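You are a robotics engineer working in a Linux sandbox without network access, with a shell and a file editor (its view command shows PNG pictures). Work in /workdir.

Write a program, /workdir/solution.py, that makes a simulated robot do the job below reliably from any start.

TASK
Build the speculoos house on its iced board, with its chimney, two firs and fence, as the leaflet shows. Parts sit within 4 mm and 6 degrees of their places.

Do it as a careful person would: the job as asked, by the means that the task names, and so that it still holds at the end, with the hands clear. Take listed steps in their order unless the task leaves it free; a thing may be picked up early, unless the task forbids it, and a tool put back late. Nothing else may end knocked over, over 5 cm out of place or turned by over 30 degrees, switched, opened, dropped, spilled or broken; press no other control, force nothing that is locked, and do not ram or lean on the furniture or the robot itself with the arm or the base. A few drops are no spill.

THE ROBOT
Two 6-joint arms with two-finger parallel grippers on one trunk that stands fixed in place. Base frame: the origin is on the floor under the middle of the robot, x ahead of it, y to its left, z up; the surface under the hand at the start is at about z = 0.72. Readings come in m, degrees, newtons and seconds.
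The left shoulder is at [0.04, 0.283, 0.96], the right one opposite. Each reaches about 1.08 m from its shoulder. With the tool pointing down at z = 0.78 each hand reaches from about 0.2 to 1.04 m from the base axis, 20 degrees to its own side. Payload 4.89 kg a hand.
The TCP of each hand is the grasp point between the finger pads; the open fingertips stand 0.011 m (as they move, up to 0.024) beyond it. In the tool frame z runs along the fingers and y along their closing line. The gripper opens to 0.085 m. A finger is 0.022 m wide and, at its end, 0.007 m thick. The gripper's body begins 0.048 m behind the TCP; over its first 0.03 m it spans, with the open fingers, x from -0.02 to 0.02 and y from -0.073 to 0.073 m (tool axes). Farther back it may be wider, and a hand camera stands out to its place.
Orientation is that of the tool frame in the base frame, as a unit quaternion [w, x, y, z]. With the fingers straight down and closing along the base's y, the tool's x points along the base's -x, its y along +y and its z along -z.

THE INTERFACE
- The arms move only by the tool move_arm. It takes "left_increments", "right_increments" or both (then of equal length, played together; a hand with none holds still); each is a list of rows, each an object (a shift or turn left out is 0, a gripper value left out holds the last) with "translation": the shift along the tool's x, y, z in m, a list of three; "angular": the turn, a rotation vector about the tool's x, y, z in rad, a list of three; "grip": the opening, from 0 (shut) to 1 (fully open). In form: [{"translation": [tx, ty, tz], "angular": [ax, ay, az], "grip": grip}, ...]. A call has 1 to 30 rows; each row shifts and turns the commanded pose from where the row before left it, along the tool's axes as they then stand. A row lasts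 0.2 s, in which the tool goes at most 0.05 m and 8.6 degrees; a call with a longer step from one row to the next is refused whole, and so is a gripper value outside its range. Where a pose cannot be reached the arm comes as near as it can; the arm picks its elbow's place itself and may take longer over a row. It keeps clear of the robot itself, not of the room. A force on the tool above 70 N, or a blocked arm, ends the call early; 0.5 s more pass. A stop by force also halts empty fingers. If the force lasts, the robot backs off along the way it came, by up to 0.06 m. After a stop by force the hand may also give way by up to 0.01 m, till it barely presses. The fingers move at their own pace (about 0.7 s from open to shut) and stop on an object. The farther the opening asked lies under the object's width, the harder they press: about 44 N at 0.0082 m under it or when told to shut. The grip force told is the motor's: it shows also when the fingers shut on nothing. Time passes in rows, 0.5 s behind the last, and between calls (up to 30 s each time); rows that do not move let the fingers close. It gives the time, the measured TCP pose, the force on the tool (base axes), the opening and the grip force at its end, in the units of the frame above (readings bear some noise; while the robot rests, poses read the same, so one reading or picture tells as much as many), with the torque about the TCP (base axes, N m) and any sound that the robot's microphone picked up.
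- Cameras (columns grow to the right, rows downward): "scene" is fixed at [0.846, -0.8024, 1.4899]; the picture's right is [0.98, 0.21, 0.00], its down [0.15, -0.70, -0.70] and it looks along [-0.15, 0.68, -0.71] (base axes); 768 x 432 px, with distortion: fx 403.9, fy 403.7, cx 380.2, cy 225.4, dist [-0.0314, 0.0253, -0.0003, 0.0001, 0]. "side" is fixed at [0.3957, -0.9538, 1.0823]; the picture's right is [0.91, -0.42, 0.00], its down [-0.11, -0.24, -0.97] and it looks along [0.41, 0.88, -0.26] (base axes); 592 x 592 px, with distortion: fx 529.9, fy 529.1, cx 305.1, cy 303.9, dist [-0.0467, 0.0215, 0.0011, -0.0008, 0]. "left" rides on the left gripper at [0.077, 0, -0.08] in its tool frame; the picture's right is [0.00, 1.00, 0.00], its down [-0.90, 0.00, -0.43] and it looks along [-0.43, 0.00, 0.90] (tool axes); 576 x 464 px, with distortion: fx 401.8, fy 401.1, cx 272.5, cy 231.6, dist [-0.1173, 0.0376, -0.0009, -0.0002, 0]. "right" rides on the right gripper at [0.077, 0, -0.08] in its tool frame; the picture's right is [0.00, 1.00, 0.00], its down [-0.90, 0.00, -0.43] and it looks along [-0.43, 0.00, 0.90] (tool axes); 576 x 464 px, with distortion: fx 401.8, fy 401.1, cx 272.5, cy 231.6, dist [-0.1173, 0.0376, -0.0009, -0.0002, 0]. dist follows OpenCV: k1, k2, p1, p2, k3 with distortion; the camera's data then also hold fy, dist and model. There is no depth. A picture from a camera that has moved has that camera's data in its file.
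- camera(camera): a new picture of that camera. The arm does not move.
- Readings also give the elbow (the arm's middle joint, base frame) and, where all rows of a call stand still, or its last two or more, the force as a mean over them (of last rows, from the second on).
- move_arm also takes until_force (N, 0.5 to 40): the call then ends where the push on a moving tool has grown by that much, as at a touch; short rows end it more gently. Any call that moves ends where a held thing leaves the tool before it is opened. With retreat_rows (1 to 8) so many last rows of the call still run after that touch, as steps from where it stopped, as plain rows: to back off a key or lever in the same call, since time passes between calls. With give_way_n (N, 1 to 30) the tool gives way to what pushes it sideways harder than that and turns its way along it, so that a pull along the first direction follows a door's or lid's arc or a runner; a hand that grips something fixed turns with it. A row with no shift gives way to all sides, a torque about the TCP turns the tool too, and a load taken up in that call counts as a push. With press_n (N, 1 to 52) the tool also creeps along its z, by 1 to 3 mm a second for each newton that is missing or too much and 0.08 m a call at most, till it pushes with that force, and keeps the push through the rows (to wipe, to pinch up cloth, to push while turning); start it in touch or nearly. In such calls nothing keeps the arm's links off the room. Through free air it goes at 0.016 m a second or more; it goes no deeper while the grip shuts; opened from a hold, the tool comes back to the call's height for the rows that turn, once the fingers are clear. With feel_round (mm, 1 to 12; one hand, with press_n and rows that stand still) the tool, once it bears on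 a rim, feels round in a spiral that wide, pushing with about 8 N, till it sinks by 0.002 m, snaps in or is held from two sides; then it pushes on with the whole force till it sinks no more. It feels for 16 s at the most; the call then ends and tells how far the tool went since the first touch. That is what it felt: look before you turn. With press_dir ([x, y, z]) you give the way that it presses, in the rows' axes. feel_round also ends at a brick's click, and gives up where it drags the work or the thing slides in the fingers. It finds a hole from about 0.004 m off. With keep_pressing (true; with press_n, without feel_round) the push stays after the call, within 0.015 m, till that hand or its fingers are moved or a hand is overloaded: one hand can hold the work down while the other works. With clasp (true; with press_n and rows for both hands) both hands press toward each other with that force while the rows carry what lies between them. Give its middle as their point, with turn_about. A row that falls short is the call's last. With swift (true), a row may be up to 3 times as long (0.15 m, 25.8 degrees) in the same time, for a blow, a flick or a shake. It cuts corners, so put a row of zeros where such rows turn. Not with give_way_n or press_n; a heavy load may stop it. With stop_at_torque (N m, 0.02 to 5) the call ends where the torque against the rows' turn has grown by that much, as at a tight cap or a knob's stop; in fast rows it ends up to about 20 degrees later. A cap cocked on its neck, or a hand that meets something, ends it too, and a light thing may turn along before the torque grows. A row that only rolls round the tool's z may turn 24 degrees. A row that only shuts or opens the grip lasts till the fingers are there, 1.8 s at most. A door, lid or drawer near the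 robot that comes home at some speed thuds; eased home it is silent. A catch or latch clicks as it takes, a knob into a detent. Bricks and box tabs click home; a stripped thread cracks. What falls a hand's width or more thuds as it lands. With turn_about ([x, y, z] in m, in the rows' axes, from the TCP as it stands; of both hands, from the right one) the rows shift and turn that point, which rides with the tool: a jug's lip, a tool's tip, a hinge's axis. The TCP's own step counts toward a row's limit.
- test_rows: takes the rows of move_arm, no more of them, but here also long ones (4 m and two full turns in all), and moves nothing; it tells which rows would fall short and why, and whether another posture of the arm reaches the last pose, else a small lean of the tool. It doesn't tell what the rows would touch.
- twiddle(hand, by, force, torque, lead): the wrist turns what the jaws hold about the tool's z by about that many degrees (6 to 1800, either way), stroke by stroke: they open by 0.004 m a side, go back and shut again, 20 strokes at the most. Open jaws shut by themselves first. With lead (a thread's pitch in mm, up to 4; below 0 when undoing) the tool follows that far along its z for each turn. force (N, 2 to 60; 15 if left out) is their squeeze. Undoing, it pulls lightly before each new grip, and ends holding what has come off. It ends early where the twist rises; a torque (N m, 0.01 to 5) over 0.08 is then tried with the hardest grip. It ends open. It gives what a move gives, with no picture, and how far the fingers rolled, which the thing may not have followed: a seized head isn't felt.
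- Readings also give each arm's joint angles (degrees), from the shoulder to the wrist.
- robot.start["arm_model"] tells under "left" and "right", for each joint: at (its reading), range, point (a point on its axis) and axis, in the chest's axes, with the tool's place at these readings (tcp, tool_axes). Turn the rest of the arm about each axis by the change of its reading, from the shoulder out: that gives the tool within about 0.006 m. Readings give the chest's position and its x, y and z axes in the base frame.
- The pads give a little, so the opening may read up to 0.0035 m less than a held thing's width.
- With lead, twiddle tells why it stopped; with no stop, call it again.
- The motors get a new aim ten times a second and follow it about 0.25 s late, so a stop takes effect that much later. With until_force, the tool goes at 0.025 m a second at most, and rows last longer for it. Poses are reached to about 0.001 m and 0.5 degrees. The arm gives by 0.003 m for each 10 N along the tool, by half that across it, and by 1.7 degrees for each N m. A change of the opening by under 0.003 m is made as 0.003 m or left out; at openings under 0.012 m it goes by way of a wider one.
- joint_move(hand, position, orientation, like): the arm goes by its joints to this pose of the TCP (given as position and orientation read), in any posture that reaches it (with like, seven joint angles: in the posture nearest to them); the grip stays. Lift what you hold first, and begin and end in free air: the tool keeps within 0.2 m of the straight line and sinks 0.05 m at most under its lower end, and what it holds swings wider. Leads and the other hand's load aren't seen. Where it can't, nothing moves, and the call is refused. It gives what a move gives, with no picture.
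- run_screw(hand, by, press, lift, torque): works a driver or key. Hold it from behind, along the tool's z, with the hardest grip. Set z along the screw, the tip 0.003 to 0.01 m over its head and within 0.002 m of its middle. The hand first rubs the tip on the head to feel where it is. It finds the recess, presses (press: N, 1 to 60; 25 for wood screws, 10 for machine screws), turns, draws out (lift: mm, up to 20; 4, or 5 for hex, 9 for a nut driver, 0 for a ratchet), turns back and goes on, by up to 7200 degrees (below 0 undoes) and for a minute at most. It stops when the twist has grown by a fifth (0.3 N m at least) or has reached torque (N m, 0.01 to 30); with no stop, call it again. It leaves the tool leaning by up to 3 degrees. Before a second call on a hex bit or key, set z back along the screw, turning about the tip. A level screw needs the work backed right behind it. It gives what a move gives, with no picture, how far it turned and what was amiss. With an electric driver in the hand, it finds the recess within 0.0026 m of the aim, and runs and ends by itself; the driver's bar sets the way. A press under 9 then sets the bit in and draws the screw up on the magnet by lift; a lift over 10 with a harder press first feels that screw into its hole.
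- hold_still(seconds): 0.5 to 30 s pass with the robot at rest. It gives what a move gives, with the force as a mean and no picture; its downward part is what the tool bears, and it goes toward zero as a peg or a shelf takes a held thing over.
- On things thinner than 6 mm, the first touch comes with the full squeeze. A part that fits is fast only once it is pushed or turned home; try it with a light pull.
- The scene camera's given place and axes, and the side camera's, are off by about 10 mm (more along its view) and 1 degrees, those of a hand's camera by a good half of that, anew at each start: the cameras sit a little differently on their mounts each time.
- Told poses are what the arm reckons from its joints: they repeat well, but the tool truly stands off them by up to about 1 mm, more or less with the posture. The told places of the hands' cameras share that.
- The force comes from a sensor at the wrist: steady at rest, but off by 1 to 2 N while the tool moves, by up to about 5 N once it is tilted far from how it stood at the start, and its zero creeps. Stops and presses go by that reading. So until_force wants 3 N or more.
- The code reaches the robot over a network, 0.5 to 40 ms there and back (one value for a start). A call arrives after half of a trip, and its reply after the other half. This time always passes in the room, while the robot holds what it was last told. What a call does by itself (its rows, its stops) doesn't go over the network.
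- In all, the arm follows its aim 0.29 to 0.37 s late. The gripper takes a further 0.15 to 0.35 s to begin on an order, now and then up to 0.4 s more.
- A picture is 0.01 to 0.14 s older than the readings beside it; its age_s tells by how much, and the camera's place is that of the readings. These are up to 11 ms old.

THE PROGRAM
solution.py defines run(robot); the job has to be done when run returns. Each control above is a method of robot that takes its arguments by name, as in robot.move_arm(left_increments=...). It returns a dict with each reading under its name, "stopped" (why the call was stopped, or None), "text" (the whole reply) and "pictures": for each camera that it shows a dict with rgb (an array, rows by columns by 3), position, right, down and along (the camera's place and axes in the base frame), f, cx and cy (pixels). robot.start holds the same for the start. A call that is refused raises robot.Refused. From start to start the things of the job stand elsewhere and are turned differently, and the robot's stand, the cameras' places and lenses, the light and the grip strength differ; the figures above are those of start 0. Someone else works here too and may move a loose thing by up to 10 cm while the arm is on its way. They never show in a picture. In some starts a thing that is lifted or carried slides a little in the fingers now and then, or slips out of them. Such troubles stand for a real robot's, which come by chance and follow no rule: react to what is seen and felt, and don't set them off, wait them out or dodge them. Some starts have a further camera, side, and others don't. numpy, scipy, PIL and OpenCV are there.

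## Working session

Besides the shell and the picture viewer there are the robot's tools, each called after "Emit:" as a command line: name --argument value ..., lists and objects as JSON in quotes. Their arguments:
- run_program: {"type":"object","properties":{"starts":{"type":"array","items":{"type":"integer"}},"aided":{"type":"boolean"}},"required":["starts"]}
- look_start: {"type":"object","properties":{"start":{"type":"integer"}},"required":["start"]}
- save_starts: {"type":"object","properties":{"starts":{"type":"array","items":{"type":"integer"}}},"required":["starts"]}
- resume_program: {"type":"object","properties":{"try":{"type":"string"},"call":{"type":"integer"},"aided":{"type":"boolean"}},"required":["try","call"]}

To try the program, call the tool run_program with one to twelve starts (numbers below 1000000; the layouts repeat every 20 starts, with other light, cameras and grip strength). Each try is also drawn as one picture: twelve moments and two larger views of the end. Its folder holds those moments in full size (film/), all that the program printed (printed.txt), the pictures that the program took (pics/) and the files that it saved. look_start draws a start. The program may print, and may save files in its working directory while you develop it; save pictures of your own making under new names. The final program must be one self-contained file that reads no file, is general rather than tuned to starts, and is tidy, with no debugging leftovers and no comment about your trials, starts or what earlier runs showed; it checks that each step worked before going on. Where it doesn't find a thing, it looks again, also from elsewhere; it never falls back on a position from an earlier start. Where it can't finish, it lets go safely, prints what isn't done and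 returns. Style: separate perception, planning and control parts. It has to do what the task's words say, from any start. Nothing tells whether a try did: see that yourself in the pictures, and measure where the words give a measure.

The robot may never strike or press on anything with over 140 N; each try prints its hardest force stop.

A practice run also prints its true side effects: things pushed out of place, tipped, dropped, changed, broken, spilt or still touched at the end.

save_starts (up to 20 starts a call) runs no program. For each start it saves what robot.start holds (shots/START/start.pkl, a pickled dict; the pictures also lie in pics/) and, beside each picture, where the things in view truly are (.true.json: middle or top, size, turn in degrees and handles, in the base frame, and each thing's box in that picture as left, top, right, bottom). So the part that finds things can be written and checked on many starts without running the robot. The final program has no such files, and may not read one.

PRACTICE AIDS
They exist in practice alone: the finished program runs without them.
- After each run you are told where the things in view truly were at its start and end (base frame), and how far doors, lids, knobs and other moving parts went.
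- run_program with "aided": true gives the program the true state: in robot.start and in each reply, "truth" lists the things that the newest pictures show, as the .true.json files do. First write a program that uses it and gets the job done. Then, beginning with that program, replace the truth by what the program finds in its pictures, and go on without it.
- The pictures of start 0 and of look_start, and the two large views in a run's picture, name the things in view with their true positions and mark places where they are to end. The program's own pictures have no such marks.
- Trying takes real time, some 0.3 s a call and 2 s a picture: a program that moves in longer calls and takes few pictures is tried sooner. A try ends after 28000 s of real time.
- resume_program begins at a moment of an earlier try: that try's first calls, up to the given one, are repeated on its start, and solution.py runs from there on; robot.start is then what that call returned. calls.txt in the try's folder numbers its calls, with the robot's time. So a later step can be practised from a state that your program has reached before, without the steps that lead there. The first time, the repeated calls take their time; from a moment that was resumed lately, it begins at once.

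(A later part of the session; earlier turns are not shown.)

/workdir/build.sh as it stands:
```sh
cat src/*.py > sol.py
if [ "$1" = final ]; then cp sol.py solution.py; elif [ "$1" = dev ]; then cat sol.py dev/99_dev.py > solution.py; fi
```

```bash
cd /workdir && cat src/70_control.py src/80_job.py
```

```text
# ======================================================================================================================
# Control
# ======================================================================================================================

class Setback(Exception):
    """A step did not go as planned."""


class Lost(Exception):
    """A step failed in a way that another try will not mend."""


class Hand:
    """Moves one hand, works its fingers and takes its pictures."""

    TOUCH = 5.0

    def __init__(self, robot, name):
        self.robot, self.name, self.reading, self.camera = robot, name, robot.start, Camera()

    @property
    def pose(self):
        w, x, y, z = self.reading[f"{self.name}_orientation"]
        return frame(Rotation.from_quat([x, y, z, w]).as_matrix(), self.reading[f"{self.name}_position"])

    @property
    def opening(self):
        return self.reading[f"{self.name}_gripper_width"] / MM

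    @property
    def squeeze(self):
        return self.reading[f"{self.name}_gripper_force"]

    @property
    def force(self):
        return np.array(self.reading[f"{self.name}_contact_force"])

    def look(self):
        picture = self.robot.camera(camera=self.name)["pictures"][self.name]
        return View(picture, self.camera, self.pose, self.opening)

    def send(self, rows, **options):
        """Plays rows, and gives the reason if they were cut short."""
        for first in range(0, len(rows), 30):
            try:
                self.reading = self.robot.move_arm(**{f"{self.name}_increments": rows[first:first + 30]}, **options)
            except self.robot.Refused as refusal:
                raise Setback(f"a move was refused: {refusal}") from refusal
            if self.reading["stopped"]:
                return self.reading["stopped"]
        return None

    def rest(self):
        """Waits until the arm stands still."""
        for _ in range(8):
            before, self.reading = self.pose, self.robot.hold_still(seconds=0.5)
            distance, angle = apart(before, self.pose)
            if distance < 0.3 * MM and angle < 0.15:
                break

    def follow(self, poses, **options):
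        """Goes through poses and comes to rest. Gives the reason if it was stopped on the way."""
        if not poses:
            return None
        steps = [untwist(inverse(a) @ b) for a, b in zip([self.pose] + poses, poses)]
        stopped = self.send([{"translation": s[:3].tolist(), "angular": s[3:].tolist()} for s in steps], **options)
        distance, angle = apart(self.pose, poses[-1])
        if stopped or distance > 1.2 * MM or angle > 0.6:
            self.rest()
        return stopped

    def go(self, corners, stride):
        """Goes straight from pose to pose through free air."""
        stopped = self.follow([pose for a, b in zip([self.pose] + corners, corners) for pose in line(a, b, stride)])
        if stopped:
            raise Setback(f"the {self.name} hand was stopped: {stopped}")

    def align(self, pose, point):
        """Goes to a pose, and corrects until a point of the tool's frame is where it should be."""
        for _ in range(4):
            self.go([pose], 0.015)
            if np.linalg.norm(apply(self.pose, point) - apply(pose, point)) < 0.7 * MM:
                break

    def feel_toward(self, pose, creep=0.0, touch=TOUCH):
        """Goes slowly toward a pose, the last stretch more slowly still. Tells whether it touched something."""
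        start = self.pose
        distance = apart(start, pose)[0]
        if 0 < creep < distance - 2 * MM:
            nearly = start @ twist(untwist(inverse(start) @ pose) * (1 - creep / distance))
            poses = line(start, nearly, 2.5 * MM) + line(nearly, pose, 1 * MM)
        else:
            poses = line(start, pose, (1 if creep else 2.5) * MM)
        return bool(self.follow(poses, until_force=touch))

    def lean_on(self):
        """Presses lightly down on what the hand has met, and gives the force with which that pushes back."""
        self.follow([raised(self.pose, -1.5 * MM)])
        self.rest()
        return self.force

    def set_opening(self, opening):
        self.send([{"grip": float(np.clip(opening / FULL_OPENING, 0, 1))}])

    def grip(self, width):
        """Closes on a part of a width (mm), gently enough for biscuit. Tells whether it holds something."""
        for bite in (2.2, 3.6) if width < 10 else (3.5, 5.5):
            self.set_opening(width + 2)
            self.set_opening(width - bite)
            if self.squeeze > 4:
                break
        return self.squeeze > 2.5 and abs(self.opening - width) < 4

    @property
    def is_holding(self):
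        return self.squeeze > 1.5


# ======================================================================================================================
# The job
# ======================================================================================================================

PARKED = {hand: shift((0.42, side * 0.5, 1.12)) @ POINTING_DOWN for hand, side in (("left", 1), ("right", -1))}
OVERVIEWS = {"left": [(0.70, 0.16), (0.86, 0.14), (0.52, 0.10)], "right": [(0.70, -0.26), (0.86, -0.32), (0.52, -0.30)]}
CALIBRATION_ATTITUDES = [(-90, 0, 0), (-45, 22, -18), (0, -12, 0), (0, 32, 0), (45, 22, 18), (90, 0, 0)]
SEARCH_ATTITUDES = [(0, 16, 0), (60, 10, 0), (-60, 10, 0)]
GOOD_ENOUGH = (3.2 * MM, 4.5)
ATTEMPTS = 7


class Builder:
    """Surveys the table, and then takes, carries, sets and checks one part after the other."""

    def __init__(self, robot):
        chest = np.array(robot.start["chest position"])
        self.hands = {name: Hand(robot, name) for name in HANDS}
        self.scene = Scene()
        self.planner = Planner(self.scene, {name: Arm(robot.start["arm_model"][name], chest) for name in HANDS})
        self.part = self.hold = None

    # Getting about

    def travel(self, hand, end):
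        """Brings a hand, with whatever it carries, over the scene to a pose."""
        way = self.planner.route(hand.name, hand.pose, end, round(hand.opening), self.part, self.hold)
        if way is None:
            raise Setback("there is no clear way")
        for leg, stride in zip(way, (0.03, 0.049, 0.026)):
            hand.go(leg, stride)

    def park(self, name):
        if apart(self.hands[name].pose, PARKED[name])[0] > 0.03:
            self.travel(self.hands[name], PARKED[name])

    def use(self, name):
        """One hand, after the other has made room."""
        self.park(HANDS[1 - HANDS.index(name)])
        return self.hands[name]

    def view_of(self, hand, target, distance, attitude=(0, 0, 0)):
        """A view of a point, in a list that is empty if the hand cannot get there."""
        for farther in (0, 0.05, 0.1):
            tool = self.planner.viewpoint(hand.name, np.array(target), distance + farther, *attitude)
            if tool is not None:
                self.travel(hand, tool)
                return [hand.look()]
        return []

    # Survey

    def overview(self, name, number):
        return self.view_of(self.use(name), (*OVERVIEWS[name][number], self.scene.table), 0.52, (0, 16, 0))

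    def survey(self):
        """Finds everything, and learns on the board how the cameras sit."""
        scene = self.scene
        unknown = Thing("unknown", shift(UP * scene.table), Shape([block((300, 1300), (-800, 800), (0, 135))]))
        scene.things.append(unknown)
        for hand in self.hands.values():
            hand.go([raised(hand.pose, max(0.0, 1.06 - hand.pose[2, 3]))], 0.04)
        views = []
        for number in range(3):
            views += self.overview("left", number) + self.overview("right", number)
            scene.board = scene.seek("board", views, missed=unknown)
            if scene.board:
                break
        else:
            raise Setback("the board was not found")
        for name in reversed(HANDS):
            close = [view for attitude in CALIBRATION_ATTITUDES
                     for view in self.view_of(self.use(name), scene.board.pose[:3, 3], 0.31, attitude)]
            self.calibrate(close)
            views += close + self.overview(name, 1)
        scene.things = [scene.board]
        if scene.take_stock(views):
            views += self.overview("left", 2) + self.overview("right", 2)
            for kind in scene.take_stock(views):
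                print(f"The {kind} was not found.")
        scene.map_table(views)

    def calibrate(self, views):
        """Fits the board and the camera's mount together. The table keeps its height unless that is clearly wrong."""
        scene, board = self.scene, self.scene.board
        guesses = [Thing("board", levelled(board.pose, board.level) @ turn("z", angle)) for angle in (0, 180)]
        rough = max((fit(guess, views, [], (10, 10, 5, 0.1, 0.1, 4), 12 * MM, calibrate=True) for guess in guesses),
                    key=lambda result: result.count)
        if abs(rough.pose[2, 3] - board.level) > 3.5 * MM:
            board.level, scene.table = rough.pose[2, 3], rough.pose[2, 3] - BOARD_HEIGHT * MM
        result = fit(Thing("board", levelled(rough.pose, board.level)), views, [], UPRIGHT, 3 * MM, calibrate=True)
        if not convincing(result, 0.7, 500):
            raise Setback("a camera could not be calibrated")
        board.pose = result.pose

    # Keeping track

    def confirm(self, hand, thing, views, slack):
        """Measures a thing again. If it is not where it was, looks for it and gives up the present attempt."""
        result = self.scene.measure(thing, views, slack)
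        if not convincing(result):
            self.find_again(hand, thing)
            raise Setback(f"the {thing.kind} had moved")
        self.scene.put(thing, result.pose)

    def find_again(self, hand, thing):
        """Looks for a thing around its last place, from one side after the other."""
        views = []
        for attitude in SEARCH_ATTITUDES:
            views += self.view_of(hand, (*thing.centre[:2], self.scene.table), 0.42, attitude)
            if views and self.scene.relocate(thing, views):
                return
        raise Lost(f"the {thing.kind} cannot be found")

    def feel_for_load(self, hand):
        if not hand.is_holding:
            raise Lost(f"the {self.part.kind} fell")

    def check_hold(self, hand, view):
        """Measures how the part now sits in the fingers."""
        self.feel_for_load(hand)
        self.part.pose = hand.pose @ self.hold
        pads, others = hand.pose @ mm(z=PAD_DEPTH), self.scene.besides(self.part)
        fit(self.part, [view], others, HELD_LOOSELY, 4 * MM, pads)
        return fit(self.part, [view], others, HELD_FAST, 2 * MM, pads)

    # One part

    def take(self, hand, part, grasp):
        """Measures a part from the side and from straight ahead, grips it and lifts it free."""
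        opening, views = approach_opening(grasp.width), []
        hand.set_opening(opening)
        beside = self.planner.side_view(hand.name, part, part.pose @ grasp.tool, opening)
        if beside is not None:
            self.travel(hand, beside)
            views.append(hand.look())
            self.confirm(hand, part, views, 8 * MM)
        self.travel(hand, backed(part.pose @ grasp.tool))
        view = hand.look()
        self.confirm(hand, part, [view], 3 * MM)
        self.confirm(hand, part, views + [view], 3 * MM)
        tool = part.pose @ grasp.tool
        hand.align(backed(tool), np.array([0, 0, 0.02]))
        if hand.feel_toward(tool) and apart(hand.pose, tool)[0] > 3 * MM:
            hand.go([backed(tool)], 0.01)
            raise Setback(f"the fingers met something at the {part.kind}")
        if not hand.grip(grasp.width):
            hand.set_opening(opening)
            hand.go([backed(tool)], 0.01)
            raise Setback(f"the fingers missed the {part.kind}")
        lift = self.planner.free_height(part, part.pose)
        self.part, self.hold = part, between_pads(inverse(hand.pose) @ part.pose)
        self.check_hold(hand, hand.look())
        hand.go([raised(hand.pose, lift)], 0.008)

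    def set_down(self, hand, move):
        """Carries the held part to its target, lowers it into place and lets go."""
        scene, part = self.scene, self.part

        def target():
            if move.seat is None:
                return move.target
            return scene.board.pose @ move.seat @ mm(x=-1.0 if part.kind == "roof" else 0)
        rise = self.planner.free_height(part, target())
        for height in (rise + 0.05, rise):
            hover = raised(target() @ inverse(self.hold), height)
            if height > rise and not self.planner.arms[hand.name].reaches(hover):
                continue
            self.travel(hand, hover)
            view = hand.look()
            held = self.check_hold(hand, view)
            if move.seat is not None:
                self.confirm(hand, scene.board, [view], 6 * MM)
        if convincing(held):
            self.hold = inverse(hand.pose) @ held.pose
        hand.align(raised(target() @ inverse(self.hold), rise), self.hold[:3, 3])
        self.lower(hand, target() @ inverse(self.hold))
        hand.set_opening(release_opening(move.grasp.width))
        part.pose, self.part, self.hold = target(), None, None
        part.seat, part.level = move.seat, None if part.kind in BLOCKS else part.pose[2, 3]
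        hand.go([backed(hand.pose)], 0.01)
        scene.measure(part, [hand.look()], 4 * MM)

    def lower(self, hand, tool):
        """Lowers the held part until it stands at the pose, easing it past the edges that it meets."""
        idle, aside = hand.force, np.zeros(3)
        for attempt in range(7):
            hand.feel_toward(shift(aside) @ raised(tool, -3 * MM), 16 * MM, 5 if self.part.kind in BLOCKS else 6.5)
            self.feel_for_load(hand)
            if hand.pose[2, 3] - tool[2, 3] < 2.5 * MM:
                return
            push = (hand.lean_on() - idle) * (1, 1, 0)
            around = turn("z", 135 * attempt)[:3, 0]
            aside = aside + 0.9 * MM * unit(push) if np.linalg.norm(push) > 1.0 else 1.3 * MM * around
            hand.go([shift(aside) @ raised(tool, hand.pose[2, 3] - tool[2, 3] + 4 * MM)], 0.005)
        raise Setback(f"the {self.part.kind} did not go in")

    def put_back(self, hand, move, pose, tool):
        """Returns the held part to the pose from which the tool took it, where it settles straight again."""
        part = self.part
        clear = self.planner.free_height(part, hand.pose @ self.hold)
        hand.feel_toward(raised(hand.pose, clear + 5 * MM))
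        self.travel(hand, raised(tool, self.planner.free_height(part, pose) + 15 * MM))
        self.feel_for_load(hand)
        hand.feel_toward(raised(tool, -10 * MM), 30 * MM)
        hand.set_opening(release_opening(move.grasp.width))
        part.pose, self.part, self.hold = pose, None, None
        hand.go([backed(hand.pose)], 0.01)

    def attempt(self, kind, seats):
        """One try at bringing a part to one of its seats, or nearer to them."""
        move = self.planner.next_move(kind, seats)
        if move is None:
            raise Lost(f"no hand can bring a {kind} to its place")
        hand = self.use(move.hand)
        self.take(hand, move.part, move.grasp)
        pose = move.part.pose
        tool = pose @ inverse(self.hold)
        try:
            self.set_down(hand, move)
        except Setback:
            if self.part is not None:
                self.put_back(hand, move, pose, tool)
            raise

    def build(self):
        self.survey()
        for kind, seats in STEPS:
            setbacks = 0
            while open_seats := [seat for seat in seats if not self.is_taken(kind, seat)]:
                try:
                    self.attempt(kind, open_seats)
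                except Setback:
                    setbacks += 1
                    if setbacks == ATTEMPTS:
                        raise
        for name in HANDS:
            self.park(name)

    def is_taken(self, kind, seat):
        return any(t.kind == kind and t.seat is not None and apart(t.seat, seat)[0] < MM for t in self.scene.things)


def run(robot):
    try:
        Builder(robot).build()
    except (Setback, Lost) as trouble:
        print("Not done:", trouble)
```

```bash
cd /workdir && sh build.sh dev && cat dev/99_dev.py && cat src/45_scene.py
```

```text
# ---- development logging (not part of the final program)
import pickle as _pk, time as _time, traceback as _tb
_LOG = []; _B = [None]; _R = [None]
def _p(p): return '%s y%.1f t%s' % (np.round(p[:3, 3] * 1e3, 1), heading(p), np.degrees(np.arcsin(p[2, :2])).round(1))
def _d(a, b):
    s = untwist(inverse(a) @ b); return '%s %s' % (np.round(s[:3] * 1e3, 1), np.degrees(s[3:]).round(1))
def _say(*a): print('%6.1f' % _R[0].get('time_s', 0), *a)
_look = Hand.look
def _look2(self):
    v = _look(self); b = _B[0]
    _LOG.append(dict(hand=self.name, tool=self.pose, opening=self.opening, told=v.told, focal=v.focal, centre=v.centre, dist=v.distortion, mount=self.camera.mount, cast=self.camera.cast,
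        levels=[t.level for t in b.scene.things if t.kind in SHAPES], things=[(t.kind, t.pose, t.seat) for t in b.scene.things if t.kind in SHAPES], held=b.part and (b.part.kind, b.hold), table=b.scene.table, truth=_R[0].get('truth')))
    v.number = len(_LOG) - 1
    return v
Hand.look = _look2
_fit = fit
def fit(thing, views, others, spread, slack, axes=None, calibrate=False):
    r = _fit(thing, views, others, spread, slack, axes, calibrate)
    b = _B[0]
    _say('   fit', ('HELD ' if b.part is thing else '') + thing.kind, [getattr(v, 'number', -1) for v in views], _d(thing.pose, r.pose), '%.2f %d' % r[1:], (_p(r.pose), _d(np.eye(4), views[0].camera.mount)) if calibrate else '')
    return r
_NM={'iced cake board':'board','door gable':'door gable','window gable':'window gable','biscuit side wall':'side wall','biscuit fence':'fence','biscuit roof half':'roof','forked fir half':'forked fir','pointed fir half':'pointed fir','biscuit chimney':'chimney','biscuit wall rack':'wall rack','biscuit roof rack':'roof rack'}
_H = [None]
def _held(o):
    b = _B[0]
    if not b or b.part is None or not o.get('truth') or 'left_position' not in o: _H[0] = None if not b or b.part is None else _H[0]; return
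    h = min(b.hands.values(), key=lambda h: -abs(o[h.name + '_gripper_force']))
    if o[h.name + '_gripper_force'] < 1.5: return
    w, x, y, z = o[h.name + '_orientation']; T = frame(Rotation.from_quat([x, y, z, w]).as_matrix(), o[h.name + '_position'])
    P = T @ b.hold; c = apply(P, b.part.shape.middle)
    ts = [t for t in o['truth'] if _NM.get(t['name']) == b.part.kind]
    if not ts: return
    t = min(ts, key=lambda t: np.linalg.norm(c - t['centre']))
    d = (np.array(t['centre']) - c) @ T[:3, :3] * 1e3; e = np.r_[d, t['tilt'] - np.degrees(np.arccos(min(1, P[2, 2]))), (t['yaw'] - heading(P) + 90) % 180 - 90]
    if _H[0] is None or np.abs(e - _H[0]).max() > 1.6:
        _say('   TRUE in hand', b.part.kind, np.round(e, 1)); _H[0] = e
class _Spy:
    def __init__(s, r): s.r = r; s.start = r.start; s.Refused = r.Refused; _R[0] = dict(r.start)
    def __getattr__(s, n):
        f = getattr(s.r, n)
        def g(**k):
            o = f(**k); _R[0].update(o)
            for l in o.get('text', '').split('\n'):
                if 'heard' in l: _say('   !!', l)
            _held(o)
            if o.get('stopped'): _say('   stop', o['stopped'][:300] if 'as much as was asked' not in o['stopped'] else o['stopped'][95:220])
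            return o
        return g
def _wrap(cls, name, before=None, after=None):
    f = getattr(cls, name)
    def g(self, *a, **k):
        if before: before(self, *a, **k)
        r = f(self, *a, **k)
        if after: after(self, r, *a, **k)
        return r
    setattr(cls, name, g)
_wrap(Builder, '__init__', lambda s, *a: _B.__setitem__(0, s))
_wrap(Builder, 'take', lambda s, h, p, g: _say('TAKE', p.kind, h.name, _p(p.pose), 'spot', np.round(apply(g.tool, np.array([0, 0, .012])) * 1e3), 'lean %.0f' % np.degrees(np.arccos(-g.tool[2, 2]))))
_wrap(Builder, 'survey', None, lambda s, r: [_say(t.kind, _p(t.pose), np.round(t.shape.middle, 2) if t.kind == 'cloth' else '') for t in s.scene.things] + [_say('bare', np.round(s.scene.bare_spots[:12:3], 2).tolist())])
_wrap(Hand, 'grip', None, lambda s, r, w: _say('   grip', r, '%.1f mm %.1f N' % (s.opening, s.squeeze)))
_F0 = [0]
_wrap(Hand, 'feel_toward', lambda s, *a, **k: _F0.__setitem__(0, s.force), lambda s, r, p, *a, **k: _say('   felt', r, 'off', np.round((s.pose - p)[:3, 3] * 1e3, 1), 'dF', np.round(s.force - _F0[0], 1), 'sq %.1f' % s.squeeze))
_wrap(Hand, 'lean_on', None, lambda s, r: _say('   lean', np.round((r - _F0[0]) @ s.pose[:3, :3], 1)))
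_wrap(Builder, 'put_back', lambda s, *a: _say('PUT BACK'))
_wrap(Builder, 'set_down', None, lambda s, *a: _say('PLACED'))
Lost.__init__ = lambda s, *a: (_say('SETBACK LOST', *a), Exception.__init__(s, *a), _after())[1]
def _after():
    b = _B[0]; h = min(b.hands.values(), key=lambda h: -apart(h.pose, PARKED[h.name])[0]); h.rest(); h.look(); h.robot.camera(camera='scene')
    _say('TRUTH', [(t['name'], t['centre'], t['yaw'], t['tilt']) for t in _R[0].get('truth') or [] if b.part and _NM.get(t['name']) == b.part.kind], 'hand', _p(h.pose))
_init = Setback.__init__
Setback.__init__ = lambda s, *a: (_say('SETBACK', type(s).__name__, *a), _init(s, *a))[1]
ATTEMPTS = 3
_run = run
def run(robot):
    np.set_printoptions(suppress=True, linewidth=200)
    import io, contextlib
    out = io.StringIO(); t = _time.process_time()
    with contextlib.redirect_stdout(out):
        try: _run(_Spy(robot))
        except BaseException: print(_tb.format_exc())
    text = out.getvalue(); open('trace.txt', 'w').write(text); _pk.dump(_LOG, open('log.pkl', 'wb'))
    keep = [l[:150] for l in text.split('\n') if l and (not l[:6].strip().replace('.', '').isdigit() or 'SETBACK' in l or '!!' in l)]
    print('\n'.join(keep[-8:])); print('cpu %.0f s, robot %.0f s, %d pictures' % (_time.process_time() - t, _R[0]['time_s'], len(_LOG)))


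# How far a thing may be from where it is believed to be, along and about its axes (mm, degrees).
UPRIGHT = (8, 8, 0.1, 0.03, 0.02, 3)
LYING_LOOSE = (10, 10, 6, 8, 8, 10)
HELD_FAST = (0.1, 0.5, 0.05, 0.05, 0.02, 0.15)
HELD_LOOSELY = (4, 0.5, 4, 0.05, 4, 0.15)

NOMINAL_TABLE = 0.72
WORK_AREA = np.array([(0.33, -0.68), (1.1, 0.6)])
CLOTH_HEIGHTS = {"yellow": 125, "red": 65}


def convincing(result, share=0.55, count=25):
    return result.share >= share and result.count >= count


class Scene:
    """What is known of the table and the things on it."""

    def __init__(self):
        self.things, self.table, self.board, self.bare_spots = [], NOMINAL_TABLE, None, []

    def loose(self, kind):
        return [thing for thing in self.things if thing.kind == kind and thing.seat is None]

    def besides(self, *left_out):
        return [thing for thing in self.things if thing not in left_out]

    def riders(self, base):
        """The parts that stand on the board or in a rack."""
        if base is self.board:
            return [thing for thing in self.things if thing.seat is not None]
        slots = [kind for kind, *_ in RACK_SLOTS.get(base.kind, ())]
        return [thing for thing in self.things if thing.kind in slots and thing.seat is None and thing.level is not None]

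    def put(self, thing, pose):
        """Believes a thing to be at a pose, together with what stands on it."""
        for rider in self.riders(thing):
            rider.pose = pose @ inverse(thing.pose) @ rider.pose
        thing.pose = pose

    def best_views(self, thing, views, count=3):
        """The nearest views that show the thing, all from one camera."""
        points = apply(thing.pose, contours(thing.kind).points)
        worth = [view.unhidden(points, []).mean() ** 2 / np.linalg.norm(view.pose[:3, 3] - thing.centre) for view in views]
        ranked = [views[i] for i in np.argsort(worth)[::-1] if worth[i] > 0.3]
        return [view for view in ranked if view.camera is ranked[0].camera][:count]

    def measure(self, thing, views, slack, others=None):
        """Fits a thing near its believed pose, without changing the belief."""
        others = self.besides(thing) if others is None else others
        if thing.level is None:
            return fit(thing, views, others, LYING_LOOSE, slack)
        return fit(Thing(thing.kind, levelled(thing.pose, thing.level)), views, others, UPRIGHT, slack)

    def seek(self, kind, views, area=WORK_AREA, missed=None):
        """Searches an area for a further thing of a kind, or for one that is missed. Gives the thing or None."""
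        height = {"board": BOARD_HEIGHT, "leaflet": 0}.get(kind, RACK_HEIGHT / 2 if kind in PARTS else RACK_HEIGHT)
        level = self.table + height * MM
        yaws = range(-30, 31, 3) if kind == "leaflet" else None
        others = self.besides(missed, *(self.riders(missed) if missed else ()))
        known = [t for t in others if t.kind.split()[-1] == kind.split()[-1]]
        for score, pose in search(kind, views, *area, level, yaws, 4):
            if score < 0.3 or any(apart(t.pose, pose)[0] < 0.5 * t.shape.radius for t in known):
                continue
            guesses = [Thing(kind, pose @ turn("z", angle), level=None if kind in PARTS else level)
                       for angle in ((0, 180) if kind == "board" else (0,))]
            chosen = self.best_views(guesses[0], views)
            result = max((self.measure(guess, chosen, 8 * MM, others) for guess in guesses), key=lambda r: r.count)
            if convincing(result):
                return Thing(kind, result.pose, level=guesses[0].level)
        return None

    def relocate(self, thing, views):
        """Searches the surroundings of a thing that is no longer where it was. Tells whether it was found."""
        rack = next((t for t in self.things if t.kind in RACK_SLOTS and thing in self.riders(t)), None)
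        sought = rack or thing
        found = self.seek(sought.kind, views, sought.centre[:2] + [(-0.16, -0.16), (0.16, 0.16)], sought)
        if found:
            flipped = rack is not None and apart(found.pose, rack.pose)[1] > 90
            self.put(sought, found.pose @ turn("z", 180 * flipped))
        if rack is None:
            return bool(found)
        guesses = [Thing(thing.kind, thing.pose @ mm(x), level=thing.level) for x in (0, -12, 12, -24, 24)]
        result = max((self.measure(g, views, 8 * MM, self.besides(thing)) for g in guesses), key=lambda r: r.count)
        if convincing(result):
            thing.pose = result.pose
        return convincing(result)

    def take_stock(self, views):
        """Adds what the views show of the kit and the leaflet. Gives the kinds that are still missing."""
        behind = np.array([(self.board.centre[0] + 0.09, -0.4), (1.2, 0.4)])
        missing = []
        for kind, count in (("wall rack", 1), ("roof rack", 1), ("roof", 2), ("chimney", 1), ("leaflet", 1)):
            while len(self.loose(kind)) < count:
                thing = self.seek(kind, views, behind if kind == "leaflet" else WORK_AREA)
                if thing is None:
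                    missing.append(kind)
                    break
                self.things.append(thing)
                if kind in RACK_SLOTS:
                    self.fill_rack(thing, views)
        return missing

    def fill_rack(self, rack, views):
        """Adds the parts that stand in a rack, trying it either way round, and the gables in either order."""
        others = self.besides(rack)
        chosen = self.best_views(rack, views)

        def tried(pose, names):
            parts = [Thing(names.get(kind, kind), pose @ mm(x, y), level=rack.level)
                     for kind, x, y, _ in RACK_SLOTS[rack.kind]]
            around = others + [Thing(rack.kind, pose)]
            results = [self.measure(p, chosen, 5 * MM, around + [q for q in parts if q is not p]) for p in parts]
            return sum(r.count * r.share for r in results), pose, parts, results
        best = max((tried(rack.pose @ turn("z", angle), {}) for angle in (0, 180)), key=lambda t: t[0])
        if rack.kind == "wall rack":
            swapped = tried(best[1], {"door gable": "window gable", "window gable": "door gable"})
            best = swapped if swapped[0] > 1.03 * best[0] else best
        _, rack.pose, parts, results = best
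        for part, result in zip(parts, results):
            if convincing(result):
                part.pose = result.pose
        self.things += parts

    def map_table(self, views):
        """Adds the cloths as obstacles, and notes where the table is bare enough to set a part down."""
        area = Map(views, *(WORK_AREA + [(-0.05, -0.1), (0, 0.15)]), 5 * MM)
        for colour, height in CLOTH_HEIGHTS.items():
            mask = (area.evidence(self.table + height * MM / 2, (colour,)) > 0.1).astype(np.uint8)
            mask = cv2.morphologyEx(mask, cv2.MORPH_OPEN, np.ones((5, 5), np.uint8))
            for blob in cv2.findContours(mask, cv2.RETR_EXTERNAL, cv2.CHAIN_APPROX_SIMPLE)[0]:
                if cv2.contourArea(blob) * area.cell ** 2 > 0.003:
                    outline = (area.low + cv2.convexHull(blob)[:, 0] * area.cell) / MM
                    prism = Prism(outline, height, None, mm(z=height / 2) @ FACING_UP)
                    self.things.append(Thing("cloth", shift(UP * self.table), Shape([prism])))
        bare = (area.evidence(self.table, ("table",)) > 0.3).astype(np.uint8)
        bare = cv2.morphologyEx(bare, cv2.MORPH_CLOSE, np.ones((3, 3), np.uint8))
        room = cv2.distanceTransform(np.pad(bare, 1), cv2.DIST_L2, 5)[1:-1, 1:-1] * area.cell
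        spots = area.grid[::8, ::8][room[::8, ::8] > 0.08]
        self.bare_spots = sorted(spots, key=lambda spot: np.linalg.norm(spot - (0.48, 0)))
```

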